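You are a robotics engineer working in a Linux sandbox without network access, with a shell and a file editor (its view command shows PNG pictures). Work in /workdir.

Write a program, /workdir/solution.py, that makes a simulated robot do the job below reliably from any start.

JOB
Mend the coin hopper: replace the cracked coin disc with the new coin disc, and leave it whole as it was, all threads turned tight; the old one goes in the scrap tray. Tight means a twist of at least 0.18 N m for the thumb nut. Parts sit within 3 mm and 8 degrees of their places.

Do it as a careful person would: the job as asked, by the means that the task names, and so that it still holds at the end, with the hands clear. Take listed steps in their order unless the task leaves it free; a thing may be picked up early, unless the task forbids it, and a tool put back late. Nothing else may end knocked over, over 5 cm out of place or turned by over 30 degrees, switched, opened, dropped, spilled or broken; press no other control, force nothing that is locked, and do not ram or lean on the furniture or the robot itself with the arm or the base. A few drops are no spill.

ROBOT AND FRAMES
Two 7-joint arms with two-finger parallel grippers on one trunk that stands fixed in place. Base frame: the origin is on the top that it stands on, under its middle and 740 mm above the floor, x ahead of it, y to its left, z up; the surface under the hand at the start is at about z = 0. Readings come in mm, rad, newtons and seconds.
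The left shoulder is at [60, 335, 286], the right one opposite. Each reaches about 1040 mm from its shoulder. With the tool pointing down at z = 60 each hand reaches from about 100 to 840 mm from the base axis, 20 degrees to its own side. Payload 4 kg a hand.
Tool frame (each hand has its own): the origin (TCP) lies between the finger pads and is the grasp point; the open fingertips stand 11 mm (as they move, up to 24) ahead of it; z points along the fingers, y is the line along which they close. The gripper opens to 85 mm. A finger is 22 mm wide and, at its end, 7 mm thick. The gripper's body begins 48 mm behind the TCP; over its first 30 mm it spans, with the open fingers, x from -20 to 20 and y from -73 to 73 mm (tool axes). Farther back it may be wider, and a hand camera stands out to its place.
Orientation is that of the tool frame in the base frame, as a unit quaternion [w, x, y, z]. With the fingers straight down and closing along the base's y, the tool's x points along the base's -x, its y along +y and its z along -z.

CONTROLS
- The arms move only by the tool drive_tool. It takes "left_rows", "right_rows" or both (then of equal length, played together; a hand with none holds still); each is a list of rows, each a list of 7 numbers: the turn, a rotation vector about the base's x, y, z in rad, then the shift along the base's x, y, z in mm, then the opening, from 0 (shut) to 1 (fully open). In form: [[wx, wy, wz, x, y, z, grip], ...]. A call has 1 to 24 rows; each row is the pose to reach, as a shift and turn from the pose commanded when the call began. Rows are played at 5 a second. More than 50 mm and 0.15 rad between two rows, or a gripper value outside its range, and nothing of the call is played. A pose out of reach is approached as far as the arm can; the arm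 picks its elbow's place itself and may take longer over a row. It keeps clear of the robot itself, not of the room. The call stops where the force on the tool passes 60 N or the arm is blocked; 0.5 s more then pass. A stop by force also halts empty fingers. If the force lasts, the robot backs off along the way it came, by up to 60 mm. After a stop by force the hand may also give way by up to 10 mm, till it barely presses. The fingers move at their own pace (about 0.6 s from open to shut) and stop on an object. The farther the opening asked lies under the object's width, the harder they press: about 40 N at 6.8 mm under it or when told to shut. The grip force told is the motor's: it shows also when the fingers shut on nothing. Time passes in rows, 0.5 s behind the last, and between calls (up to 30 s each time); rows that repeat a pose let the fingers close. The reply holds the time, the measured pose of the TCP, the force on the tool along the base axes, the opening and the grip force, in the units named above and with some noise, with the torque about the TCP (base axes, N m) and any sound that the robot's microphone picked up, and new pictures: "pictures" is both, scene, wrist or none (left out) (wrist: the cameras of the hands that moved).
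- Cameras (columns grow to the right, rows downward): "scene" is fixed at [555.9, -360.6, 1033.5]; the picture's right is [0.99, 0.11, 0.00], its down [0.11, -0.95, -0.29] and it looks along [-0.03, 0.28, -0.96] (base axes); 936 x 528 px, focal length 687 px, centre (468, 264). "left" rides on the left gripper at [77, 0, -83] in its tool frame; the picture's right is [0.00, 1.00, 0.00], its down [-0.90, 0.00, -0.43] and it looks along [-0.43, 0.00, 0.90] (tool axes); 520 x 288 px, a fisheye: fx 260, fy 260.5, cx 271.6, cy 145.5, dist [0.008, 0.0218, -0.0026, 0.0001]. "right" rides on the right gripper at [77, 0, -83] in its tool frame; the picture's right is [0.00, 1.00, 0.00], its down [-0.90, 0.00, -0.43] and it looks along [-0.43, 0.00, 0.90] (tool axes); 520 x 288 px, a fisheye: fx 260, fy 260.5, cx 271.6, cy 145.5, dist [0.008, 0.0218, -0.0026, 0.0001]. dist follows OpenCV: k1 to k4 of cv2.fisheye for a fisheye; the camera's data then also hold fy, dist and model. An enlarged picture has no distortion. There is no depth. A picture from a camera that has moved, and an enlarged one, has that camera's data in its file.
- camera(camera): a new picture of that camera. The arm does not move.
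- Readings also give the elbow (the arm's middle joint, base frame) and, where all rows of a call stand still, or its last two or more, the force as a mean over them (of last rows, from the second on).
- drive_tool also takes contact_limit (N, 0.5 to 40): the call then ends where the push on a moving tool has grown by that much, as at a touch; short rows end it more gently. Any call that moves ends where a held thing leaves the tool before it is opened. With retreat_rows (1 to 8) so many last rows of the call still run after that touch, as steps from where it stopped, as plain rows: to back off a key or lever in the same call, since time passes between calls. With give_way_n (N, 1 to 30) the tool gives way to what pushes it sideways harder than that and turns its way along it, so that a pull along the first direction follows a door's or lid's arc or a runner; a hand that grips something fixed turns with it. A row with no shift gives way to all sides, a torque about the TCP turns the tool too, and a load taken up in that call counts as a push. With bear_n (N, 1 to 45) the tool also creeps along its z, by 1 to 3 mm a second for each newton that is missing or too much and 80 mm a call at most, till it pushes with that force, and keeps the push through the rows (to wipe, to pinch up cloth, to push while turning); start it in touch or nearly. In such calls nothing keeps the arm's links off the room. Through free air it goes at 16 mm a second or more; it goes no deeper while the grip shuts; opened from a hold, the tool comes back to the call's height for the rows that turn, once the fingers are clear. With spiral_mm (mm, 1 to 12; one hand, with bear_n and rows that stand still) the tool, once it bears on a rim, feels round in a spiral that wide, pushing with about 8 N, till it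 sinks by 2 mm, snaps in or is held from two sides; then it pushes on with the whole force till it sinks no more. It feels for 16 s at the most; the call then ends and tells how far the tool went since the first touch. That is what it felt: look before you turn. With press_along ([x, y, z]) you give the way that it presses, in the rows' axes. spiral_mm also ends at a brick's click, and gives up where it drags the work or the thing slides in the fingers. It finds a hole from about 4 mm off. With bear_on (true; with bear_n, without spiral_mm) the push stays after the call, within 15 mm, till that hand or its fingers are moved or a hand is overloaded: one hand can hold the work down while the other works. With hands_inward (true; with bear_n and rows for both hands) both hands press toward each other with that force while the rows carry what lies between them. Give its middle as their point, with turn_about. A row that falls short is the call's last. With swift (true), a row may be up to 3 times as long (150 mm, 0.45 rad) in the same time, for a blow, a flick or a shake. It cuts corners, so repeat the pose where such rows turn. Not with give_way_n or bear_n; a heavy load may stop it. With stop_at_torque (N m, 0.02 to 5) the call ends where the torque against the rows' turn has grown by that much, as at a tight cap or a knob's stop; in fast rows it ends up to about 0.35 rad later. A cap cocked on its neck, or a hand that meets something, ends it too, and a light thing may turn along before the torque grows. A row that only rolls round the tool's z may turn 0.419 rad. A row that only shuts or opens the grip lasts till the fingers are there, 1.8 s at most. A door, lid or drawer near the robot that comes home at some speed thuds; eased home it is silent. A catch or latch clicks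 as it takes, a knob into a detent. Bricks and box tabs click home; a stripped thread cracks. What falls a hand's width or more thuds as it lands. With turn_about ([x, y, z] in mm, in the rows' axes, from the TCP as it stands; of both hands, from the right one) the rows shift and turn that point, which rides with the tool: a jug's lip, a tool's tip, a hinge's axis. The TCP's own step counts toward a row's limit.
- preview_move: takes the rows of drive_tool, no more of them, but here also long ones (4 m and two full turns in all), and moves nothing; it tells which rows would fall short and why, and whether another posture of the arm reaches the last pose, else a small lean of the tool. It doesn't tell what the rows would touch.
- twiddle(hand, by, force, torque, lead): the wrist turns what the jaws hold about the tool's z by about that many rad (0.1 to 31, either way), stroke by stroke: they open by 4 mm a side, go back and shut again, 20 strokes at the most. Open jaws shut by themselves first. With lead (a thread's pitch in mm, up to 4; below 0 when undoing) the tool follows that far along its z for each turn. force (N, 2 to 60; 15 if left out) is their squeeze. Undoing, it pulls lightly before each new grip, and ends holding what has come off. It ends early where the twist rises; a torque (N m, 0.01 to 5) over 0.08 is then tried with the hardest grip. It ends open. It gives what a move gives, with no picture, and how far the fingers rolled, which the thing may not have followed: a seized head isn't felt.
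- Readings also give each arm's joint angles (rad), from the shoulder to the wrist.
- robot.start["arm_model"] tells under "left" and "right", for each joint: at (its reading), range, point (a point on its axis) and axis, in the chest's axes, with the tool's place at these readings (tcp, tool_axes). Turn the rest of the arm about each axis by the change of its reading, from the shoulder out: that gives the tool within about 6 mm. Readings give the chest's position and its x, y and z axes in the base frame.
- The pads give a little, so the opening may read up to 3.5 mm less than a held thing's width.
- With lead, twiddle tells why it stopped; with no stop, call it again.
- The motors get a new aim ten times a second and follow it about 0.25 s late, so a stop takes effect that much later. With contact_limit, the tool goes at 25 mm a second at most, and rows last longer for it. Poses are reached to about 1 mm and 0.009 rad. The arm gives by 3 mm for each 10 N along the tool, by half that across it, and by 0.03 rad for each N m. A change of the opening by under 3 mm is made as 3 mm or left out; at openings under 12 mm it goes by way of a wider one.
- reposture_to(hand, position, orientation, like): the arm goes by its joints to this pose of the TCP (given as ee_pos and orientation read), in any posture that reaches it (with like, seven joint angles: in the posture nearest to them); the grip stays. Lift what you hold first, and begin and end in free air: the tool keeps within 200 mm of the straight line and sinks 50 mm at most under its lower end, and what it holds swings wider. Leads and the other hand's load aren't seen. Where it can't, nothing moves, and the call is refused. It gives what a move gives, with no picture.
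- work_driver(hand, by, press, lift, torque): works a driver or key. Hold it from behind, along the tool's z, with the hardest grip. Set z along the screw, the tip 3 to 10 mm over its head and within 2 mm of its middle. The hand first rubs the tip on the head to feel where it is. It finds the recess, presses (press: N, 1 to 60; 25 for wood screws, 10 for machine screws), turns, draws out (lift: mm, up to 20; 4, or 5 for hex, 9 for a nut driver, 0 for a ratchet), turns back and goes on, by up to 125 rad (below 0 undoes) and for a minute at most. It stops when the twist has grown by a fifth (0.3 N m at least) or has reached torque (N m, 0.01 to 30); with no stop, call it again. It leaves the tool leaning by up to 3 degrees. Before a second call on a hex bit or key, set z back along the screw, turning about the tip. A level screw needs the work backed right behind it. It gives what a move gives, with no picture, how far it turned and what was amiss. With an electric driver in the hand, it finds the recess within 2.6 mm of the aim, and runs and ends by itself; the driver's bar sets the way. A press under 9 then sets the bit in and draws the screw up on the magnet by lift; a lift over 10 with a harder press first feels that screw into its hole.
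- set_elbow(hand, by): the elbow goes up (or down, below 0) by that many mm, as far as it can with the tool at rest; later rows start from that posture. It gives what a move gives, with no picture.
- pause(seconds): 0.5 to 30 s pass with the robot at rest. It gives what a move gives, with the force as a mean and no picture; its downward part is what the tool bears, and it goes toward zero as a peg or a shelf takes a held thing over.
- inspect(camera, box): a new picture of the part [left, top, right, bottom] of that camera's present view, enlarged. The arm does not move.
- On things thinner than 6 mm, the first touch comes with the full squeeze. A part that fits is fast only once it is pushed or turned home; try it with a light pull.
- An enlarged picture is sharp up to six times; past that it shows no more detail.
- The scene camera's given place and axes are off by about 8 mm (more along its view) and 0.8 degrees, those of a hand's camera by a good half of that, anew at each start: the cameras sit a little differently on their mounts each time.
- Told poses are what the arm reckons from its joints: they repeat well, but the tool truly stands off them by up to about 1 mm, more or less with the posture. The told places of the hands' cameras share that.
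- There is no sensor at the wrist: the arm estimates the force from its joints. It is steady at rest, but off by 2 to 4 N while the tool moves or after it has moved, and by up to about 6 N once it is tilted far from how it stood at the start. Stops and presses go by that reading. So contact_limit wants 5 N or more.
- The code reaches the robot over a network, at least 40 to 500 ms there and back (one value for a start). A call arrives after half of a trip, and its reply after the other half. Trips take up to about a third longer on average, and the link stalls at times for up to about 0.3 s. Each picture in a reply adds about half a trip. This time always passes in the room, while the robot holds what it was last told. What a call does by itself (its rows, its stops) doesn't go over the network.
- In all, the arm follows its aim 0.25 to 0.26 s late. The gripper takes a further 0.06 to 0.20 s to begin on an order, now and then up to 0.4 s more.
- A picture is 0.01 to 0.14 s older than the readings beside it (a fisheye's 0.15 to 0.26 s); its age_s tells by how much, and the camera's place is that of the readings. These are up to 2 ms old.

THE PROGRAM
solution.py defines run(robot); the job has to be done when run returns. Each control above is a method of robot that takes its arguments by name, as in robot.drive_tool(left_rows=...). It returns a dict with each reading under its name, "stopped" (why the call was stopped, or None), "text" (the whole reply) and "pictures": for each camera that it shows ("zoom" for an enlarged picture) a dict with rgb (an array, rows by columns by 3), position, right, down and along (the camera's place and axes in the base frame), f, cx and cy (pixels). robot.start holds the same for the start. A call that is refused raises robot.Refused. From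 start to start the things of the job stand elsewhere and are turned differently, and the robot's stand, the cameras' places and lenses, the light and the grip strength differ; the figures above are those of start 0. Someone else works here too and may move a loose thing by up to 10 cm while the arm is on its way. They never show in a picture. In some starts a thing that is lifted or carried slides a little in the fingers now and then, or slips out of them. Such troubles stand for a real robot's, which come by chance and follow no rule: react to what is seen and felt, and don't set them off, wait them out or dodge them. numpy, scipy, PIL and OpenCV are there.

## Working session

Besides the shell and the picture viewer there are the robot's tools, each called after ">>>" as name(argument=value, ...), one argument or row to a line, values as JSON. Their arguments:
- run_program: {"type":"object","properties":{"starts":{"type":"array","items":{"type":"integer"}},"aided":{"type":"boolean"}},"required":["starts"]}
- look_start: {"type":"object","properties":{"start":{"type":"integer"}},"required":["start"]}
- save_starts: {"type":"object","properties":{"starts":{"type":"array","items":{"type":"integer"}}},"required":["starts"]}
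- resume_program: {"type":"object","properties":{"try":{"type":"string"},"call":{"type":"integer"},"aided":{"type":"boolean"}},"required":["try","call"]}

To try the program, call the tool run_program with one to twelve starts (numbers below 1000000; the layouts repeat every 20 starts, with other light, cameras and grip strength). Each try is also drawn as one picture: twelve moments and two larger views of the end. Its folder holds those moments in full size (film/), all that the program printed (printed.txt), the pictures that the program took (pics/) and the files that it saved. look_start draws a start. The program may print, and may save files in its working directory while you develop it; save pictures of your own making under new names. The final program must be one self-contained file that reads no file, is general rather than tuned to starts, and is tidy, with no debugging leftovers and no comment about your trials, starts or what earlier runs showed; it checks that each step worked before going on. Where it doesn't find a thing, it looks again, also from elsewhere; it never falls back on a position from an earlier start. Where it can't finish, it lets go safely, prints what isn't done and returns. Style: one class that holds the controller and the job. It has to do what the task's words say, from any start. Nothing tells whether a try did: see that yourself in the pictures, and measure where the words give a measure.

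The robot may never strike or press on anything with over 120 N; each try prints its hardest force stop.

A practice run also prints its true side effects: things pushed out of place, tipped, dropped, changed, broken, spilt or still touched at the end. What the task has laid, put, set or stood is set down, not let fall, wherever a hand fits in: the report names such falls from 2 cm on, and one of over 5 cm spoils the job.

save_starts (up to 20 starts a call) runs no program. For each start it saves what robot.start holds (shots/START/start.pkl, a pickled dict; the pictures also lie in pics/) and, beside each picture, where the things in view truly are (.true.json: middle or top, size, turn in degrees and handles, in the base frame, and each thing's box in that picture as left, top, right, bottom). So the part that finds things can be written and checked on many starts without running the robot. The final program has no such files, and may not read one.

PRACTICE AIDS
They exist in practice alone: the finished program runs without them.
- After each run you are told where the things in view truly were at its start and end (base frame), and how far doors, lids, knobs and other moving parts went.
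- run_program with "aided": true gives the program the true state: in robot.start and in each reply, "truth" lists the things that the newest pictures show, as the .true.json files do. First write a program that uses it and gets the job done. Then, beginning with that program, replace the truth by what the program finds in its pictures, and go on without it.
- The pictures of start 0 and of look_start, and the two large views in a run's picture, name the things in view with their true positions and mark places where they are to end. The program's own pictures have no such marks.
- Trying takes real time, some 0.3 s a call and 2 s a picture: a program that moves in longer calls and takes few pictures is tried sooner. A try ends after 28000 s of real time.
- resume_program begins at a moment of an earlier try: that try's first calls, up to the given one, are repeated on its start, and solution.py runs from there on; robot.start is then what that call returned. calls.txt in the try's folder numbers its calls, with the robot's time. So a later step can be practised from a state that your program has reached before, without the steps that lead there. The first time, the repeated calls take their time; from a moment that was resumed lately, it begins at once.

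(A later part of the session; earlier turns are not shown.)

```bash
cd /workdir && f() { sed 's/_run_code\///; s/stopped in row/row/; s/(left hand)//; s/(right hand)//; s/the force on the tool changed by as.*\(heard.*\)/ \1/;s/the force on the tool changed by as.*//' | cut -c1-${1:-210}; }; awk '/Done: fit the stirrer/{f=1} f{print} /Done: fit the spindle cap/{exit}' runs/016_start43/log.txt | grep -v "follow\|descend\|inspect" | f | head -52; echo; awk '/Done: fit the stirrer/{f=1} f{print} /Done: fit the spindle cap/{exit}' runs/016_start46/log.txt | grep -v "follow\|descend\|inspect\|settle\|set_down" | f | head -48
```

```text
>>> Done: fit the stirrer.
   SIGHT spindle cap share 0.98/0.98 cpu 0.2 [389.9  19.   -0. ] 166.3 lean 0.0 err [-0.1  0.  -0.5] yaw -0.0 tilt 0
227 459s l fetch/take/set_jaws 1  [389.6  19.   26.9] r0.00 l0.00 sw-0.03 e [-0.3 -0.  -0.1] F [-0.4, -0.2, -1.6] Tz 0.04 w 21.5 g 42.4 
228 460s l fetch/take/slide 2  [389.4  19.4  52.2] r0.00 l0.00 sw-0.04 e [-0.5  0.4  0.2] F [0.9, -0.8, -1.0] Tz -0.18 w 21.5 g 41.9 
   HOLD spindle cap share 0.98/0.86 [ 0.1  0.  27.4] lean 0.1 err [-0.5 -0.3 -0.2] yaw -0.0 tilt 0
232 465s l enter/settle/slide 2  [599.3  19.2 122.6] r0.01 l0.00 sw0.02 e [-0.6 -0.7  0.2] F [-1.3, -0.5, -1.6] Tz -0.2 w 21.5 g 41.9 
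233 466s l enter/settle/slide 2  [600.   20.1 122.7] r0.01 l0.00 sw0.02 e [0.1 0.2 0.3] F [-1.6, -1.1, -1.6] Tz -0.18 w 21.5 g 42.1 
234 467s l enter/settle/slide 2  [600.   20.1 122.7] r0.00 l0.00 sw0.02 e [0.1 0.2 0.3] F [-1.7, -1.1, -1.6] Tz -0.19 w 21.5 g 41.6 
235 468s l enter/settle/slide 2  [600.   20.1 122.7] r0.00 l0.00 sw0.02 e [0.1 0.2 0.3] F [-1.7, -1.1, -1.5] Tz -0.19 w 21.5 g 41.4 
236 469s l enter/lower/slide 5 {'contact_limit': 7} [600.1  19.9 113.8] r0.00 l0.00 sw0.02 e [ 0.2 -0.   9.4] F [-0.6, 0.5, -1.4] Tz 0.05 w 21.5 g 41.9 STOP row 5 : 
237 475s l put_on/slide_on/enter 2 {'bear_n': 10, 'spiral_mm': 4, 'press_along': [0, 0, -1]} [599.   20.6 108. ] r0.00 l0.02 sw0.01 e [-1.1  0.7 -5.8] F [1.7, -2.3, -1.2] Tz 0.02 w 21.5 g 42.2 STOP row 2 : it s
238 477s l slide_on/snap_home/slide 5 {'contact_limit': 18} [600.1  19.7 107.6] r0.00 l0.00 sw0.01 e [ 0.2 -0.2  9.5] F [-4.8, 2.5, 12.6] Tz -0.02 w 21.5 g 42.2 
239 478s l slide_on/snap_home/slide 3 {'contact_limit': 30} [600.1  19.7 107.3] r0.00 l0.00 sw0.01 e [ 0.2 -0.2 13.4] F [-7.2, 3.9, 18.2] Tz -0.02 w 21.5 g 41.8 
240 479s l slide_on/snap_home/slide 2 {'contact_limit': 40} [599.7  19.8 105.8] r0.00 l0.00 sw0.01 e [-0.2 -0.1 15.4] F [-6.6, 5.0, 20.4] Tz -0.05 w 21.5 g 41.6  heard: snap
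241 480s l slide_on/snap_home/ease 1  [599.8  19.8 105.6] r0.00 l0.00 sw0.01 e [-0.1 -0.1  0.1] F [1.6, 0.0, -2.0] Tz -0.05 w 21.5 g 41.4 
242 481s l slide_on/release/set_jaws 1  [599.7  19.7 105.5] r0.01 l0.00 sw0.02 e [-0.2 -0.2  0. ] F [1.3, -0.3, -2.9] Tz -0.03 w 35.5 g 0.1 
243 483s l slide_on/release/slide 5  [599.3  19.9 150.6] r0.01 l0.00 sw0.01 e [-0.6 -0.   0.1] F [0.1, -2.1, -1.6] Tz -0.07 w 35.5 g 0.0 
   SIGHT spindle cap share 0.65/0.98 cpu 0.2 [601.5  18.5  85.2] -179.9 lean 0.6 err [ 1.6 -1.5  5.7] yaw -0.0 tilt 0
>>> Trouble: the spindle cap doesn't sit right.
245 484s l recover/slide 1  [598.7  20.1 164.1] r0.01 l0.00 sw0.01 e [-0.6  0.2 -0.9] F [-1.1, 1.2, 0.1] Tz 0.04 w 35.1 g 0.1 
   SIGHT spindle cap share 0.66/0.98 cpu 0.2 [601.4  18.6  85.2] -179.9 lean 0.6 err [ 1.4 -1.4  5.7] yaw -0.0 tilt 0
250 490s l fetch/take/set_jaws 1  [601.7  18.9 112.1] r-0.00 l0.01 sw0.01 e [ 0.1  0.4 -0.1] F [1.3, -1.1, -2.6] Tz 0.16 w 21.8 g 41.5 
251 492s l take/lift_off/slide 5  [602.1  18.6 130.8] r0.00 l0.01 sw0.00 e [0.5 0.1 0.6] F [-0.5, -1.6, -2.3] Tz 0.04 w 21.8 g 41.9  heard: pop
252 492s l take/lift_off/slide 1  [601.7  19.  138.1] r0.00 l0.01 sw0.00 e [ 0.1  0.5 -0.1] F [0.3, -1.1, -0.9] Tz 0.06 w 21.8 g 41.1 
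   HOLD spindle cap share 0.97/0.90 [-1.7 -0.1 32.6] lean 0.8 err [-0.3 -0.  -0. ] yaw -0.0 tilt 1
   HOLD spindle cap share 0.97/0.90 [-1.8 -0.1 32.8] lean 0.1 err [-0.3  0.2 -0.6] yaw -0.0 tilt 0
256 495s l enter/settle/slide 2  [602.3  18.8 127.9] r0.00 l0.03 sw0.00 e [0.1 0.1 0.1] F [0.9, 0.3, -0.1] Tz 0.03 w 21.8 g 41.9 
257 497s l enter/lower/slide 5 {'contact_limit': 7} [602.5  18.8 113.3] r0.00 l0.03 sw0.01 e [0.3 0.1 3.5] F [0.4, -0.5, 0.2] Tz 0.02 w 21.8 g 41.9 STOP row 5 : 
258 498s l slide_on/snap_home/slide 5 {'contact_limit': 18} [602.6  18.8 113.1] r0.00 l0.02 sw0.01 e [0.4 0.1 9.6] F [-4.9, 2.6, 14.2] Tz 0.03 w 21.8 g 42.2 
259 500s l slide_on/snap_home/slide 3 {'contact_limit': 30} [602.3  18.6 112.4] r-0.00 l0.02 sw0.01 e [ 0.1 -0.1 13.1] F [-7.0, 3.6, 20.3] Tz 0.01 w 21.8 g 41.9  heard: snap
260 500s l slide_on/snap_home/ease 1  [602.   18.7 111.9] r-0.00 l0.02 sw0.00 e [-0.2 -0.  -0.2] F [-0.6, 0.7, 0.7] Tz 0.01 w 21.8 g 42.0 
261 501s l slide_on/release/set_jaws 1  [602.   18.8 111.9] r-0.01 l0.02 sw0.00 e [-0.2  0.1 -0.2] F [-1.1, -1.0, 0.0] Tz 0.02 w 35.5 g 0.0 
262 503s l slide_on/release/slide 5  [601.9  18.5 156.9] r-0.01 l0.02 sw-0.00 e [-0.3 -0.2 -0.2] F [0.2, 0.9, -2.2] Tz -0.06 w 35.5 g 0.1 
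   SIGHT spindle cap share 0.63/0.98 cpu 0.2 [601.9  18.3  85.5] -179.9 lean 0.8 err [ 2.  -1.7  6. ] yaw 0.0 tilt 0
>>> Trouble: the spindle cap doesn't sit right.
264 504s l recover/slide 1  [601.8  19.  164.7] r-0.01 l0.02 sw0.00 e [-0.1  0.5 -0.3] F [-1.7, -0.9, -2.7] Tz -0.08 w 35.5 g 0.0 
   SIGHT spindle cap share 0.64/0.98 cpu 0.2 [601.7  18.3  85.5] -179.9 lean 0.8 err [ 1.8 -1.7  6. ] yaw 0.0 tilt 0
269 510s l fetch/take/set_jaws 1  [602.2  18.5 112.7] r0.01 l0.02 sw0.00 e [0.1 0.1 0.2] F [1.9, -0.5, -1.2] Tz 0.04 w 21.8 g 41.4 
270 512s l take/lift_off/slide 5  [601.5  18.1 129.8] r0.01 l0.02 sw-0.01 e [-0.6 -0.3 -0.7] F [-0.5, 0.5, 0.1] Tz -0.09 w 21.8 g 41.5  heard: pop
271 512s l take/lift_off/slide 1  [601.4  18.1 138.7] r0.01 l0.02 sw-0.01 e [-0.7 -0.3  0.2] F [0.1, -1.4, -0.4] Tz -0.03 w 21.8 g 41.9 
   HOLD spindle cap share 0.96/0.90 [-2.4 -0.1 33. ] lean 0.8 err [-0.2  0.3  0.2] yaw 0.0 tilt 1
   HOLD spindle cap share 0.98/0.89 [-2.5 -0.2 33.3] lean 0.1 err [-0.5  0.1 -0.3] yaw -0.0 tilt 0
275 515s l enter/settle/slide 2  [602.7  18.4 128.7] r0.01 l0.03 sw-0.00 e [-0.2 -0.1  0.5] F [-0.2, -2.4, -1.1] Tz -0.13 w 21.8 g 41.6 
276 516s l enter/settle/slide 2  [602.8  18.3 127.7] r0.01 l0.03 sw-0.01 e [-0.1 -0.2 -0.5] F [0.1, -1.4, 0.0] Tz 0.01 w 21.8 g 41.4 
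277 517s l enter/settle/slide 2  [602.8  18.2 127.8] r0.01 l0.03 sw-0.01 e [-0.1 -0.3 -0.4] F [0.1, -1.4, 0.0] Tz -0.01 w 21.8 g 41.4 
278 518s l enter/settle/slide 2  [603.   18.5 128.8] r0.01 l0.03 sw-0.00 e [ 0.1 -0.   0.6] F [1.4, -0.6, -0.1] Tz -0.12 w 21.8 g 41.8 
279 520s l enter/lower/slide 5 {'contact_limit': 7} [603.1  18.3 113.6] r0.01 l0.02 sw-0.01 e [ 0.2 -0.2  3.4] F [0.6, 0.8, 5.0] Tz 0.05 w 21.8 g 42.2 
280 521s l enter/lower/ease 1  [603.1  18.3 113.7] r0.01 l0.03 sw-0.00 e [ 0.2 -0.2  0.4] F [1.3, 0.3, 1.0] Tz 0.05 w 21.8 g 41.9 
281 522s l slide_on/snap_home/slide 5 {'contact_limit': 18} [603.2  18.3 113.4] r0.01 l0.03 sw-0.00 e [ 0.3 -0.2  9.5] F [-3.4, 3.2, 13.6] Tz 0.05 w 21.8 g 42.4 
282 524s l slide_on/snap_home/slide 3 {'contact_limit': 30} [603.3  18.2 113.2] r0.01 l0.03 sw-0.00 e [ 0.4 -0.3 13.5] F [-5.2, 4.3, 18.9] Tz 0.05 w 21.8 g 42.0 
283 525s l slide_on/snap_home/slide 2 {'contact_limit': 40} [603.1  18.3 111.9] r0.01 l0.02 sw-0.00 e [ 0.2 -0.2 15.7] F [-8.1, 5.3, 23.0] Tz 0.06 w 21.8 g 41.4  heard: snap
284 526s l slide_on/snap_home/ease 1  [603.1  18.3 111.9] r0.01 l0.02 sw-0.01 e [ 0.2 -0.2  0.3] F [-0.2, 0.3, 0.5] Tz 0.06 w 21.8 g 42.1 

>>> Done: fit the stirrer.
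   SIGHT spindle cap share 0.95/0.98 cpu 0.2 [531.  -59.9  -0. ] -134.9 lean 0.0 err [-1.  -0.9 -0.5] yaw 0.0 tilt 0
323 612s r fetch/take/set_jaws 1  [531.3 -59.9  27.7] r-0.00 l0.00 sw-0.22 e [0.3 0.  0.7] F [0.4, 0.7, -1.1] Tz -0.09 w 22.1 g 30.5 
324 614s r fetch/take/slide 2  [530.8 -60.7  52.1] r-0.00 l0.00 sw-0.22 e [-0.2 -0.8  0.1] F [0.2, -0.8, -1.0] Tz -0.02 w 22.1 g 30.6 
   HOLD spindle cap share 0.99/0.90 [-0.3 -0.  27.7] lean 0.3 err [-0.  -0.8 -0.3] yaw -0.0 tilt 0
334 630s r enter/lower/slide 5 {'contact_limit': 7} [230.2 149.9 108.7] r0.08 l0.00 sw-0.05 e [0.  0.1 4. ] F [1.4, 0.2, -0.7] Tz 0.06 w 22.1 g 30.5 STOP row 5 : 
335 633s r slide_on/snap_home/slide 6 {'contact_limit': 18} [230.3 149.9 108.7] r0.08 l0.00 sw-0.04 e [ 0.1  0.1 10.3] F [0.5, -0.4, -0.4] Tz -0.04 w 22.1 g 30.3 STOP row 6 : 
336 635s r slide_on/snap_home/slide 8 {'contact_limit': 30} [230.2 150.9 105.9] r0.09 l0.01 sw-0.04 e [ 0.   1.1 11.7] F [-2.2, -6.5, 23.1] Tz 0.08 w 22.1 g 30.8 
337 636s r slide_on/snap_home/slide 2 {'contact_limit': 40} [230.6 151.2 103.3] r0.09 l0.01 sw-0.04 e [ 0.4  1.4 12.6] F [-2.1, -4.2, 22.7] Tz 0.05 w 21.6 g 30.6 
338 637s r slide_on/snap_home/slide 1 {'contact_limit': 40} [230.6 151.3 103.2] r0.09 l0.01 sw-0.04 e [ 0.4  1.5 12.5] F [-2.2, -4.0, 22.6] Tz 0.04 w 21.6 g 31.0 
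>>> Trouble: the cap doesn't snap home.
339 639s r recover/slide 5  [231.1 151.3 162.7] r0.08 l0.01 sw-0.03 e [ 0.5  0.  -0.5] F [0.7, -0.2, -1.8] Tz 0.02 w 21.6 g 31.1 
   HOLD spindle cap share 1.00/0.86 [-2.  -0.  22.8] lean 0.4 err [-0.5 -1.5  0.1] yaw 0.0 tilt 0
   SIGHT spindle cap share 0.97/0.98 cpu 0.2 [260.7 -60.3  -0. ] -111.2 lean 0.0 err [-0.3 -1.3 -0.5] yaw 0.0 tilt 0
   SIGHT spindle cap share 0.97/0.98 cpu 0.2 [260.4 -59.9  -0. ] -111.2 lean 0.0 err [-0.6 -0.9 -0.5] yaw 0.0 tilt 0
351 656s r fetch/take/set_jaws 1  [260.8 -60.   27.3] r0.00 l0.00 sw-0.05 e [ 0.4 -0.1  0.3] F [0.1, 0.3, 1.2] Tz 0.04 w 21.6 g 30.8 
352 658s r fetch/take/slide 2  [261.1 -59.7  52.2] r0.00 l0.00 sw-0.06 e [0.7 0.2 0.2] F [1.6, -0.2, -1.4] Tz -0.08 w 21.6 g 31.1 
   HOLD spindle cap share 0.98/0.87 [-0.2 -0.1 27.2] lean 0.3 err [-0.4 -0.4 -0.5] yaw 0.0 tilt 0
360 668s r enter/lower/slide 5 {'contact_limit': 7} [229.7 149.9 114.1] r0.08 l0.01 sw-0.03 e [-0.3  0.2  9.9] F [0.3, 0.3, -0.5] Tz 0.04 w 21.6 g 31.4 STOP row 5 : 
361 671s r put_on/slide_on/enter 2 {'bear_n': 10, 'spiral_mm': 4, 'press_along': [0, 0, -1]} [230.1 149.5 108.1] r0.08 l0.01 sw-0.03 e [ 0.4 -0.4 -6. ] F [0.5, -0.5, -0.2] Tz 0.05 w 21.6 g 30.9 STOP row 2 : it 
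362 673s r slide_on/snap_home/slide 6 {'contact_limit': 18} [230.  149.7 108.1] r0.08 l0.01 sw-0.03 e [ 0.   0.  10.2] F [0.4, 0.6, -1.5] Tz 0.0 w 21.6 g 30.7 STOP row 6 : 
363 676s r slide_on/snap_home/slide 8 {'contact_limit': 30} [230.1 150.2 106.5] r0.08 l0.01 sw-0.03 e [ 0.1  0.5 12.8] F [-1.4, -4.5, 21.1] Tz 0.03 w 21.6 g 30.6 
364 677s r slide_on/snap_home/slide 2 {'contact_limit': 40} [230.3 151.  103.4] r0.08 l0.01 sw-0.02 e [ 0.3  1.3 13.2] F [-2.0, -4.3, 22.7] Tz -0.03 w 21.6 g 31.1 
365 678s r slide_on/snap_home/slide 1 {'contact_limit': 40} [230.3 151.1 103.1] r0.08 l0.01 sw-0.02 e [ 0.3  1.4 12.9] F [-1.9, -4.2, 22.7] Tz -0.03 w 21.6 g 30.4 
>>> Trouble: the cap doesn't snap home.
366 680s r recover/slide 5  [230.8 150.5 162.9] r0.08 l0.01 sw-0.02 e [ 0.5 -0.6 -0.2] F [1.3, 1.0, -1.3] Tz -0.13 w 21.6 g 30.9 
   HOLD spindle cap share 0.98/0.85 [-1.5 -0.  22.5] lean 0.6 err [-0.7 -0.6 -0.4] yaw -0.0 tilt 1
   SIGHT spindle cap share 0.99/0.98 cpu 0.2 [260.4 -61.6  -0. ] -111.2 lean 0.0 err [-0.6 -0.6 -0.5] yaw 0.0 tilt 0
   SIGHT spindle cap share 0.98/0.98 cpu 0.2 [260.5 -61.4  -0. ] -111.2 lean 0.0 err [-0.5 -0.4 -0.5] yaw 0.0 tilt 0
378 697s r fetch/take/set_jaws 1  [260.7 -61.9  27. ] r-0.00 l0.00 sw-0.03 e [ 0.2 -0.5  0. ] F [1.1, -0.9, -2.4] Tz -0.01 w 21.6 g 31.3 
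379 698s r fetch/take/slide 2  [260.8 -61.3  51.8] r-0.00 l0.00 sw-0.04 e [ 0.3  0.1 -0.2] F [1.2, 0.9, -0.9] Tz -0.1 w 21.6 g 31.3 
   HOLD spindle cap share 0.98/0.87 [ 0.  -0.1 26.8] lean 0.1 err [-0.6 -1.3 -0.3] yaw -0.0 tilt 0
387 709s r enter/lower/slide 5 {'contact_limit': 7} [229.9 149.4 107.6] r0.07 l0.00 sw-0.00 e [-0.  -0.   3.8] F [0.8, -1.5, 5.1] Tz -0.07 w 21.6 g 31.0 
388 710s r enter/lower/ease 1  [229.9 149.4 107.7] r0.07 l0.00 sw-0.00 e [-0.  -0.   0.4] F [1.2, 0.4, -0.3] Tz -0.08 w 21.6 g 30.5 
389 712s r slide_on/snap_home/slide 5 {'contact_limit': 18} [229.8 149.4 107.5] r0.07 l0.00 sw0.00 e [-0.1 -0.  10. ] F [-0.5, -5.2, 15.8] Tz -0.07 w 21.6 g 31.4 
390 713s r slide_on/snap_home/slide 3 {'contact_limit': 30} [229.8 149.8 106.1] r0.08 l0.01 sw-0.00 e [-0.1  0.4 12.8] F [-1.4, -5.1, 21.5] Tz -0.03 w 21.6 g 30.2 
391 714s r slide_on/snap_home/slide 2 {'contact_limit': 40} [230.3 150.4 104. ] r0.07 l0.01 sw-0.00 e [ 0.4  1.  14.2] F [-2.5, -6.1, 23.8] Tz -0.02 w 21.6 g 30.6 
392 715s r slide_on/snap_home/slide 1 {'contact_limit': 40} [230.3 150.4 104. ] r0.07 l0.01 sw-0.00 e [ 0.4  1.  14.2] F [-2.4, -6.2, 24.0] Tz -0.02 w 21.6 g 30.9 
>>> Trouble: the cap doesn't snap home.
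393 717s r recover/slide 5  [230.3 150.4 164. ] r0.07 l0.01 sw-0.01 e [0. 0. 0.] F [1.6, -0.7, -1.1] Tz -0.2 w 21.6 g 31.1 
   HOLD spindle cap share 0.94/0.87 [-1.1 -0.1 23.5] lean 0.4 err [-0.5  0.1  0.1] yaw 0.0 tilt 0
   SIGHT spindle cap share 0.94/0.98 cpu 0.2 [531.3 -60.4  -0. ] -134.4 lean 0.0 err [-0.7 -0.4 -0.5] yaw 0.0 tilt 0
   SIGHT spindle cap share 0.97/0.98 cpu 0.2 [531.  -60.7  -0. ] -134.4 lean 0.0 err [-1.  -0.7 -0.5] yaw 0.0 tilt 0
408 742s r fetch/take/set_jaws 1  [530.8 -60.4  27.1] r0.01 l0.01 sw-0.16 e [-0.2  0.3  0.1] F [0.6, 1.7, 0.7] Tz 0.0 w 21.6 g 30.7 
409 743s r fetch/take/slide 2  [530.5 -60.8  51.8] r0.01 l0.01 sw-0.16 e [-0.5 -0.1 -0.2] F [-0.1, 0.0, -2.0] Tz -0.07 w 21.6 g 30.8 
   HOLD spindle cap share 0.98/0.87 [ 0.2 -0.1 27.2] lean 0.3 err [ 0.  -0.5  0.1] yaw -0.0 tilt 0
419 758s r enter/lower/slide 5 {'contact_limit': 7} [230.1 149.3 114.2] r0.08 l0.01 sw0.00 e [ 0.2 -0.1 10. ] F [-0.6, -0.1, 0.2] Tz 0.0 w 21.6 g 30.5 STOP row 5 : 
420 766s r put_on/slide_on/enter 2 {'bear_n': 10, 'spiral_mm': 4, 'press_along': [0, 0, -1]} [229.8 148.3 108.3] r0.08 l0.02 sw0.00 e [-0.3 -1.  -5.9] F [0.6, 0.6, -1.2] Tz 0.05 w 21.6 g 30.9 STOP row 2 : it sa
```

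```bash
cd /workdir && wc -l src/* && cat src/00_head.py src/10_geometry.py src/20_shapes.py
```

```text
   42 src/00_head.py
   94 src/10_geometry.py
  174 src/20_shapes.py
  209 src/30_vision.py
  125 src/40_arm.py
  928 src/50_job.py
 1572 total
"""Mend the coin hopper: replace its cracked coin disc and put it together again.

Things are found by fitting models of their edges to pictures. One arm does all work on the
hopper, after calibrating its hand camera there; the other is parked, and helps only with a disc
or tray that the first can't reach. Lengths are in mm, angles in rad and poses are 4x4 matrices.

A step that goes amiss raises InterruptedError and is tried again once the hand is free and every
part is accounted for. RuntimeError ends the job.
"""
import math
from types import SimpleNamespace as Record

import cv2
import numpy as np
from numpy.linalg import inv, norm
from scipy.optimize import least_squares
from scipy.spatial.transform import Rotation

TURN = 2 * math.pi
UP = np.array([0.0, 0.0, 1.0])
ORIGIN = np.eye(4)

# The hopper's x runs through both studs, its y towards the leaflet and the wall behind it.
STUD = 88
SEAT = {"disc": 46, "stirrer": 65, "cap": 80, "bowl": 54, "nut": 58}
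PIN_TOP, STUD_TOP, TRAY_FLOOR = 92, 70, 4
PITCH, THREAD_TURNS, TIGHT = 1.0, 6, 0.18
BENCH = np.array([[-630, -380], [630, 450]])
PAGE_LEAN = math.radians(60)

# The arms.
SHOULDER = {"left": (60, 335, 286), "right": (60, -335, 286)}
UPPER_ARM, FOREARM, HAND = 421, 314, 310
FINGERTIP, FULL_OPENING = 24, 85
DOWN = np.diag([1.0, -1.0, -1.0, 1.0])
HOVER = 45
TILTS = np.radians([0, 12, -12, 22, -22, 31, -31, 40, -40])

# How far a fit may shift and turn a thing: lying level, anyhow, or seen with a rough camera.
LYING = (4, 4, 0.001, 1e-5, 1e-5, 0.1)
LOOSE = (4, 4, 4, 0.02, 0.02, 0.1)
ROUGH = (4, 4, 15, 0.02, 0.02, 0.1)


# ---------------------------------------------------------------- geometry

def frame(position=(0, 0, 0), yaw=0.0):
    """A 4x4 pose, turned about z."""
    return motion([*position, 0, 0, yaw])


def motion(step):
    """A 4x4 pose from a shift and a rotation vector."""
    pose = np.eye(4)
    pose[:3, 3] = step[:3]
    pose[:3, :3] = Rotation.from_rotvec(step[3:]).as_matrix()
    return pose


def carry(pose, points):
    return np.asarray(points, float) @ pose[:3, :3].T + pose[:3, 3]


def shifted(pose, shift):
    return frame(shift) @ pose


def raised(pose, height):
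    return shifted(pose, (0, 0, height))


def turn_between(start, end):
    return Rotation.from_matrix(end[:3, :3] @ start[:3, :3].T).as_rotvec()


def gap(first, second):
    return norm(first[:3, 3] - second[:3, 3])


def yaw_of(pose):
    return math.atan2(pose[1, 0] - pose[0, 1], pose[0, 0] + pose[1, 1])


def lean_of(pose):
    return math.acos(np.clip(pose[2, 2], -1, 1))


def wrap(angle, period=TURN):
    return (angle + period / 2) % period - period / 2


def unit(vectors):
    return vectors / (norm(vectors, axis=-1, keepdims=True) + 1e-9)


def grid(reach, step):
    """Level offsets on a square grid, up to a radius."""
    line = np.arange(-(reach // step), reach // step + 1) * step
    points = np.stack(np.meshgrid(line, line, [0.0]), -1).reshape(-1, 3)
    return points[norm(points, axis=1) <= reach + step / 2]


def block(pose, low, high, round_by=0.0):
    """A box with rounded edges; with no width it is a rod or a ball."""
    low, high = np.array(low, float), np.array(high, float)
    return Record(inverse=inv(pose @ frame((low + high) / 2)), half=(high - low) / 2,
                  radius=round_by, drum=False)


def drum(pose, radius, low, high):
    """A cylinder along the z of a pose."""
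    return Record(inverse=inv(pose @ frame((0, 0, (low + high) / 2))),
                  half=np.array([radius, (high - low) / 2]), radius=0.0, drum=True)


def rod(start, end, radius):
    along = np.subtract(end, start)
    swing = unit(np.cross(UP, along)) * math.acos(unit(along)[2])
    return block(motion([*start, *swing]), (0, 0, 0), (0, 0, norm(along)), radius)


def distance(solids, points):
    """Signed distance from points to the nearest of the solids."""
    least = np.full(points.shape[:-1], 1e3)
    for solid in solids:
        local = np.abs(carry(solid.inverse, points))
        if solid.drum:
            local = np.stack([np.hypot(local[..., 0], local[..., 1]), local[..., 2]], -1)
        over = local - solid.half
        away = norm(np.maximum(over, 0), axis=-1) + np.minimum(over.max(-1), 0)
        least = np.minimum(least, away - solid.radius)
    return least


def placed(solid, pose):
    return Record(**{**vars(solid), "inverse": solid.inverse @ inv(pose)})


# ---------------------------------------------------------------- shapes
# An edge is a row: a point, its tangent, and the way that its wall faces if it is the foot of
# a wall, which shows from that side only. A part's origin is the middle of its underside.

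def ring(radius, height, centre=(0, 0), wall=0, spacing=1.5):
    angles = np.linspace(0, TURN, max(24, int(TURN * radius / spacing)), endpoint=False)
    out = np.column_stack([np.cos(angles), np.sin(angles), 0 * angles])
    return np.hstack([out * radius + [*centre, height], np.cross(UP, out), out * wall])


def line(start, end, wall=0, spacing=1.5):
    along = np.subtract(end, start)
    count = max(3, int(norm(along) / spacing))
    points = start + along * (np.arange(count)[:, None] + 1) / (count + 1)
    rest = np.r_[unit(along), np.cross(unit(along), UP) * wall]
    return np.hstack([points, np.tile(rest, (count, 1))])


def square(half, height, part=1.0, **style):
    side = line((half, -half * part, height), (half, half * part, height), **style)
    return repeated(side, 4)


def repeated(edges, times):
    """Edges copied round the z axis."""
    turns = [frame(yaw=TURN * k / times)[:3, :3] for k in range(times)]
    return np.vstack([(edges.reshape(-1, 3) @ turn.T).reshape(-1, 9) for turn in turns])


def moved(edges, shift):
    return edges + np.r_[shift, np.zeros(6)]


def mirrored(edges):
    return np.vstack([edges, edges * np.tile([1, -1, 1], 3)])


def nut_shape():
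    return Record(edges=np.vstack([ring(13.07, 17, spacing=1), ring(3.25, 17, spacing=0.6)]),
                  solids=[drum(ORIGIN, 13, 0, 17)], colour="yellow", period=0,
                  radius=14, height=17, step=1.5, tint=0.2)


def cap_shape():
    edges = [ring(11, 16, spacing=1), ring(8, 19, spacing=1), ring(11, 0, wall=1, spacing=1)]
    return Record(edges=np.vstack(edges), solids=[drum(ORIGIN, 11, 0, 16), drum(ORIGIN, 8, 0, 19)],
                  colour="yellow", period=0, radius=11, height=19, step=1.5, tint=0.2)


def stirrer_shape():
    blade = np.vstack([mirrored(line((13, 2.45, 11.3), (30, 2.45, 11.3), spacing=0.9)),
                       line((31, -2, 11.3), (31, 2, 11.3), spacing=0.5)])
    edges = [ring(12, 14, spacing=1), ring(12, 0, wall=1, spacing=1),
             square(5.58, 14, spacing=0.9), repeated(blade, 2)]
    solids = [drum(ORIGIN, 12, 0, 14), block(ORIGIN, (-31, -2.4, 2), (31, 2.4, 11.3))]
    return Record(edges=np.vstack(edges), solids=solids, colour="red", period=TURN / 2,
                  radius=31, height=14, step=1.5, tint=0.15)


def disc_shape(colour):
    pocket = np.vstack([ring(11.9, 5, (19, 19)), ring(11.9, 0, (19, 19), wall=-1, spacing=3)])
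    edges = [ring(41.5, 5, spacing=2), ring(41.5, 0, wall=1, spacing=4), repeated(pocket, 4),
             ring(12, 19), square(5.58, 19, spacing=0.9)]
    return Record(edges=np.vstack(edges), solids=[drum(ORIGIN, 12, 0, 19)], colour=colour,
                  period=TURN / 4, radius=42, height=19, step=2.5, tint=0.25)


def bowl_shape():
    ear = [mirrored(line((32, 48.95, 3.5), (99, 12.75, 3.5), spacing=2)),
           line((102, -8, 3.5), (102, 8, 3.5)), line((-28, 50.3, 3.5), (28, 50.3, 3.5), spacing=3),
           ring(4.3, 3.5, (88, 0), spacing=1)]
    edges = [ring(50.42, 54, spacing=3), ring(46.85, 54, spacing=3), repeated(np.vstack(ear), 2)]
    wall = [block(frame(yaw=yaw), (44, -12.5, 6), (48.5, 12.5, 53))
            for yaw in np.arange(12) * TURN / 12]
    return Record(edges=np.vstack(edges), solids=wall, colour="blue", period=TURN / 2,
                  radius=103, height=54, step=3, tint=0.3)


def hopper_shape():
    """The whole hopper, as it looks with bowl and nuts on."""
    bowl, nut = bowl_shape(), nut_shape()
    nuts = repeated(moved(nut.edges[::2], (STUD, 0, SEAT["nut"])), 2)
    edges = [moved(bowl.edges, (0, 0, SEAT["bowl"])), nuts,
             moved(cap_shape().edges[::2], (0, 0, SEAT["cap"]))]
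    solids = [placed(solid, frame((0, 0, SEAT["bowl"]))) for solid in bowl.solids] \
        + [drum(frame((x, 0, SEAT["nut"])), 13, 0, 17) for x in (-STUD, STUD)]
    return Record(edges=np.vstack(edges), solids=solids, colour="blue", period=TURN / 2,
                  radius=110, height=108, step=3, tint=0.3)


def tray_shape():
    """The tray is of one colour: its rim shows well on the far sides, its foot on the near ones."""
    corner = ring(10, 35, (52.3, 52.3), wall=-1)
    edges = [square(62.3, 35, 0.84, wall=-1, spacing=3), square(59.7, 35, 0.85, wall=-1, spacing=6),
             square(62.3, 0, 0.84, wall=1, spacing=2), repeated(corner[1:len(corner) // 4], 4)]
    return Record(edges=np.vstack(edges), solids=[], colour="red", period=TURN / 4,
                  radius=88, height=35, step=3, tint=0.25)


def leaflet_shape():
    """The outline and ruling of the leaflet's page, which leans back from its front foot."""
    strokes = [((x, 0), (x, 304)) for x in (-210, 210)] \
        + [((x, 8), (x, 277)) for x in (-101, 0, 101)] \
        + [((-210, y), (210, y)) for y in (0, 304)] + [((-202, 143.5), (202, 143.5))] \
        + [((113, y), (188, y)) for y in (50.5, 89.7)] \
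        + [((x, 50), (x, 90)) for x in (113.3, 188.3)] \
        + [((-101, 218), (0, 189)), ((0, 210), (101, 181.5)), ((101, 200.5), (202, 172))]
    edges = np.vstack([line((*a, 0), (*b, 0), spacing=9) for a, b in strokes])
    edges = carry(motion([0, 0, 0, PAGE_LEAN, 0, 0]), edges.reshape(-1, 3)).reshape(-1, 9)
    return Record(edges=edges, solids=[], colour=None, period=TURN, radius=260, height=265, step=5)


def make_things():
    """The things of the job.

    bulk is the room that one takes. The rest tells how it is gripped: the height of the
    fingertips over its underside, the jaws' opening round it and on it, and their turns about it.
    """
    all_round = np.arange(24) * TURN / 24

    def thing(name, kind, shape, bulk, tips=0, opening=0, width=0, spins=all_round, aside=0):
        return Record(name=name, kind=kind, shape=shape, bulk=bulk, tips=tips, opening=opening,
                      width=width, spins=spins, aside=aside, pose=None, seat=None, seated=False,
                      fitted=False, lost=False, seen_by=None)

    def nut(name):
        return thing(name, "nut", nut_shape(), [drum(ORIGIN, 14, 0, 17)], 9.5, 35, 27)

    def disc(name, colour):
        bulk = [drum(ORIGIN, 42, 0, 5), drum(ORIGIN, 12, 0, 19)]
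        return thing(name, "disc", disc_shape(colour), bulk, 7.5, 36, 24)

    stirrer = stirrer_shape()
    page = motion([0, 0, 0, PAGE_LEAN, 0, 0])
    return Record(
        hopper=thing("hopper", "hopper", hopper_shape(),
                     [block(ORIGIN, (-108, -58, 0), (108, 58, 55)),
                      block(ORIGIN, (-125, -70, 0), (125, 70, 25)),
                      drum(ORIGIN, 7, 0, PIN_TOP)]
                     + [drum(frame((x, 0, 0)), 3, 0, STUD_TOP) for x in (-STUD, STUD)]),
        leaflet=thing("leaflet", "leaflet", leaflet_shape(),
                      [block(page, (-212, 0, -4), (212, 307, 2)),
                       block(ORIGIN, (-212, 0, 0), (212, 195, 3))]),
        tray=thing("scrap tray", "tray", tray_shape(),
                   [block(frame(yaw=yaw), (59, -63, 0), (63, 63, 35))
                    for yaw in np.arange(4) * TURN / 4]),
        new=disc("new coin disc", "white"), old=disc("cracked coin disc", "tan"),
        stirrer=thing("stirrer", "stirrer", stirrer, stirrer.solids, 3, 36, 24, (0, TURN / 2)),
        cap=thing("spindle cap", "cap", cap_shape(), [drum(ORIGIN, 11, 0, 19)], 3, 35, 22),
        bowl=thing("bowl", "bowl", bowl_shape(),
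                   [drum(ORIGIN, 51, 0, 54), block(ORIGIN, (-102, -16, 0), (102, 16, 4)),
                    block(ORIGIN, (-72, -40, 0), (72, 40, 4))], 37, 22, 5, (0, TURN / 2), 48.6),
        first_nut=nut("first thumb nut"), second_nut=nut("second thumb nut"))


def grip_on(part, spin, tilt, side):
    """A tool pose in a part's axes; tilted, the pads' lower corners take the grip."""
    tips = part.tips + 11 * abs(math.sin(tilt))
    return frame((0, 0, tips), spin) @ DOWN @ frame((9.5 * math.sin(tilt), side * part.aside, 0)) \
        @ motion([0, 0, 0, 0, tilt, 0]) @ frame((0, 0, -FINGERTIP))


def outline(part):
    """Points round a part, in its own axes."""
    if part.kind == "bowl":
        ears = [(x, y, 0) for x in (-102, 102) for y in (-11, 11)] \
            + [(x, y, 0) for x in (-66, 66) for y in (-31, 0, 31)]
        return np.vstack([ring(51, 0, spacing=20)[::2, :3], ring(51, 54, spacing=20)[::2, :3], ears])
    if part.kind == "stirrer":
        return np.vstack([ring(12, 0)[::6, :3], [(x, 0, 2) for x in (-31, -20, 20, 31)]])
    points = ring(part.shape.radius, 0, spacing=20)[::2, :3]
    return np.vstack([points, points[::2] / 2, [(0, 0, 0)]])
```

```bash
cd /workdir && cat src/30_vision.py
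```

```text
# ---------------------------------------------------------------- pictures

def make_view(picture, correction=np.eye(4)):
    """A picture with its camera; the correction is the camera's true pose in the told one."""
    told = np.eye(4)
    told[:3, :3] = Rotation.from_matrix(
        np.column_stack([picture[axis] for axis in ("right", "down", "along")])).as_matrix()
    told[:3, 3] = picture["position"]
    return Record(rgb=cv2.GaussianBlur(np.float32(picture["rgb"]), (0, 0), 0.7), told=told,
                  pose=told @ correction, dist=picture.get("dist"), hidden=[],
                  focal=np.array([picture["f"], picture.get("fy", picture["f"])]),
                  centre=np.array([picture["cx"], picture["cy"]]) - 0.5)


def project(view, points, camera=None):
    local = carry(inv(view.pose if camera is None else camera), points)
    if view.dist is None:
        flat = local[..., :2] / np.maximum(local[..., 2:], 1e-3)
    else:
        angle = np.arctan2(norm(local[..., :2], axis=-1, keepdims=True), local[..., 2:])
        flat = unit(local[..., :2]) * angle * np.polyval([*view.dist[::-1], 1], angle ** 2)
    return flat * view.focal + view.centre


def inside(view, pixels, margin=2):
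    size = np.array(view.rgb.shape[1::-1])
    return ((pixels >= margin) & (pixels <= size - 1 - margin)).all(-1)


def sample(image, pixels):
    """Interpolated values at an array (rows, columns, 2) of pixels; zero outside the image."""
    return cv2.remap(image, np.float32(np.clip(pixels, -9, 9999)), None, cv2.INTER_LINEAR)


def pixels_per_mm(view, point):
    return view.focal[0] / norm(point - view.pose[:3, 3])


def visible_edges(view, shape, pose):
    """The rows of a shape's edges that face the camera and that nothing covers."""
    points = carry(pose, shape.edges[:, :3])
    towards = unit(view.pose[:3, 3] - points)
    facing = ((shape.edges[:, 6:] @ pose[:3, :3].T) * towards).sum(1) >= 0
    rays = points[:, None] + towards[:, None] * np.geomspace(1.5, 110, 40)[:, None]
    depths = np.minimum(np.arange(30, 190, 3), norm(points - view.pose[:3, 3], axis=1)[:, None] - 1.5)
    clear = (distance(shape.solids, carry(inv(pose), rays)).min(1) > -0.2) \
        & (distance(view.hidden, view.pose[:3, 3] - towards[:, None] * depths[..., None]).min(1) > 0.5)
    return shape.edges[facing & clear]


def edge_normals(view, edges, pose):
    """Where edges fall in the picture, and the directions across them there."""
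    pixels = project(view, carry(pose, edges[:, :3]))
    along = unit(project(view, carry(pose, edges[:, :3] + 0.2 * edges[:, 3:6])) - pixels)
    return pixels, np.column_stack([-along[:, 1], along[:, 0]])


def edge_field(view, blur):
    """Edge directions as complex numbers of the doubled angle, alike for weak and strong edges."""
    rgb = cv2.GaussianBlur(view.rgb, (0, 0), max(0.4, blur / 3))
    slope = (cv2.Sobel(rgb, -1, 1, 0) + 1j * cv2.Sobel(rgb, -1, 0, 1)) / 8
    power = (np.abs(slope) ** 2).sum(2)
    field = (slope ** 2).sum(2) / (power + 4 * np.median(power) + 6)
    return cv2.GaussianBlur(np.float32(np.dstack([field.real, field.imag])), (0, 0), blur)


def search(view, shape, poses, offsets, step, count=3, apart=0):
    """The poses, each tried at all offsets, at which a shape's edges lie best on the picture's."""
    if not len(offsets):
        return []
    centre = poses[0][:3, 3] + offsets.mean(0)
    field = edge_field(view, max(0.7, 0.45 * step * pixels_per_mm(view, centre)))
    scores = np.zeros((len(poses), len(offsets)))
    for row, pose in zip(scores, poses):
        middle = shifted(pose, offsets.mean(0))
        edges = visible_edges(view, shape, middle)
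        edges = edges[::len(edges) // 130 + 1]
        if len(edges) < 10:
            continue
        doubled = (edge_normals(view, edges, middle)[1] @ [1, 1j]) ** 2
        for first in range(0, len(offsets), 4000):
            points = carry(pose, edges[:, :3]) + offsets[first:first + 4000, None]
            values = sample(field, project(view, points))
            row[first:first + 4000] = (values[..., 0] @ doubled.real
                                       + values[..., 1] @ doubled.imag) / len(edges)
    best = []
    for _ in range(count):
        which, where = np.unravel_index(scores.argmax(), scores.shape)
        if scores[which, where] < 0 and best:
            break
        best.append(shifted(poses[which], offsets[where]))
        scores[:, norm(offsets - offsets[where], axis=1) < max(apart, 1.6 * step)] = -1
    return best


def find_edges(view, pixels, normals, reach):
    """How far along its normal the nearest clear edge lies from each pixel, and its strength."""
    steps = np.arange(-math.ceil(reach) - 2, math.ceil(reach) + 2.1, 0.5)
    line = pixels[:, None] + normals[:, None] * steps[:, None]
    aside = 1.5 * (normals @ [[0, 1], [-1, 0]])[:, None]
    left, middle, right = (sample(view.rgb, line + k * aside) for k in (-1, 0, 1))
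    colour = (left + middle + right) / 3
    slope = norm(colour[:, 2:] - colour[:, :-2], axis=2)
    slope = np.maximum(slope - 0.25 * norm(left - right, axis=2)[:, 1:-1], 0)
    before, here, after = slope[:, :-2], slope[:, 1:-1], slope[:, 2:]
    steps = steps[2:-2]
    merit = np.sqrt(here) * ((here >= before) & (here > after)) * np.exp(-(steps / reach) ** 2)
    index = np.arange(len(pixels)), merit.argmax(1)
    bend = before[index] - 2 * here[index] + after[index]
    fine = np.clip(0.25 * (before[index] - after[index]) / np.minimum(bend, -1e-6), -0.5, 0.5)
    return steps[index[1]] + fine, here[index] * (merit[index] > 0)


def fit(view, shape, pose, freedom, reach=2.5):
    """Pull a shape onto the picture's edges.

    freedom gives the spread allowed in each of the six ways that the shape may shift and turn.
    The result holds the pose and the share of the edges in view that the picture bears out.
    """
    freedom = np.array(freedom, float)
    scale = pixels_per_mm(view, pose[:3, 3])
    state = np.zeros(6)

    def posed(values):
        return pose @ motion(values * freedom)

    for width in reach * np.array([1, 1, 0.6, 0.4, 0.25, 0.15, 0.1, 0.1]):
        width = max(2.0, width * scale)
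        edges = visible_edges(view, shape, posed(state))
        pixels, normals = edge_normals(view, edges, posed(state))
        shown = inside(view, pixels, width + 3)
        if shown.sum() < 15:
            return Record(pose=pose, share=0.0, shown=0.0)
        edges, pixels, normals = edges[shown], pixels[shown], normals[shown]
        gap, strength = find_edges(view, pixels, normals, width)
        slopes = np.column_stack([
            ((project(view, carry(posed(state + nudge), edges[:, :3])) - pixels) * normals).sum(1)
            for nudge in np.eye(6) * 1e-3]) * 1e3
        change = np.zeros(6)
        for spread in (0.7, 0.4, 0.3):
            miss = (gap - slopes @ change) / (spread * width)
            weight = strength ** 2 / (strength ** 2 + 25) / (1 + miss ** 2) ** 2 / width ** 2
            change = np.linalg.solve(slopes.T @ (slopes * weight[:, None]) + np.eye(6),
                                     slopes.T @ (gap * weight) - state)
        state += change
    good = (np.abs(gap - slopes @ change) < max(0.8, 0.2 * scale)) & (strength > 2.0)
    expected = len(shape.edges) - norm(shape.edges[:, 6:], axis=1).sum() / 2
    return Record(pose=posed(state), share=good.mean(), shown=len(edges) / expected,
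                  points=edges[good, :3])


def colour_mask(view, colour):
    """Where a wide picture has a colour, judged against the grey of the table."""
    hue, saturation, value = cv2.split(cv2.cvtColor(
        view.rgb / np.float32(np.median(view.rgb.reshape(-1, 3), axis=0) + 1), cv2.COLOR_RGB2HSV))
    if colour == "white":
        return np.float32((saturation < 0.25) & (value > 1.15))
    middle, spread, least = {"blue": (210, 30, 0.3), "yellow": (48, 18, 0.4),
                             "red": (0, 18, 0.35), "tan": (38, 22, 0.2)}[colour]
    return np.float32((np.abs(wrap(hue - middle, 360)) < spread) & (saturation > least))


def turned_copies(shape, pose, spread=TURN):
    """A pose turned about its upright, finely enough for a search, up to spread either way."""
    span = min(spread, shape.period / 2)
    count = math.ceil(span * min(shape.radius, 150) / shape.step / 1.4)
    return [pose @ frame(yaw=span * k / max(count, 1))
            for k in range(-count, count + (span < shape.period / 2 or not count))]


def coloured_places(view, shape, places):
    """Those places on the table at which a wide picture has a thing's colour."""
    size = 0.4 * shape.radius * pixels_per_mm(view, places.mean(0))
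    amount = cv2.GaussianBlur(colour_mask(view, shape.colour), (0, 0), size)
    pixels = project(view, places + UP * shape.height / 2)
    found = np.concatenate([sample(amount, some[None])[0]
                            for some in np.array_split(pixels, len(pixels) // 30000 + 1)])
    return places[found > shape.tint]


def grounded(view, shape, pose):
    """A pose slid along the line of sight till it lies level on the table."""
    camera, middle = view.pose[:3, 3], carry(pose, 0.7 * shape.height * UP)
    share = (camera[2] - 0.7 * shape.height) / (camera[2] - middle[2])
    return frame((*(camera + share * (middle - camera))[:2], 0), yaw_of(pose))


def solve_hand_eye(sightings, guess, shape):
    """The camera's true pose in its told one, and the pose of a thing seen from several sides.

    Each sighting is a told camera pose and the pose of the thing in that camera's axes.
    """
    middle = frame((0, 0, 0.75 * shape.height))
    lean_error = max(0.0015, 0.15 / shape.radius)

    def thing(values):
        return frame((*(guess[:2, 3] + values[6:8]), guess[2, 3]), yaw_of(guess) + values[8])

    def misses(values):
        rows = [values[:3] / 5, values[3:6] / 0.008]
        for told, relative in sightings:
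            seen, wanted = told @ motion(values[:6]) @ relative @ middle, thing(values) @ middle
            rows += [(seen - wanted)[:3, 3] / 0.25, turn_between(wanted, seen) / lean_error]
        return np.concatenate(rows)

    result = least_squares(misses, np.zeros(9), x_scale=[1] * 3 + [0.01] * 3 + [1, 1, 0.01])
    return motion(result.x[:6]), thing(result.x), np.abs(result.fun[6:]).max()
```

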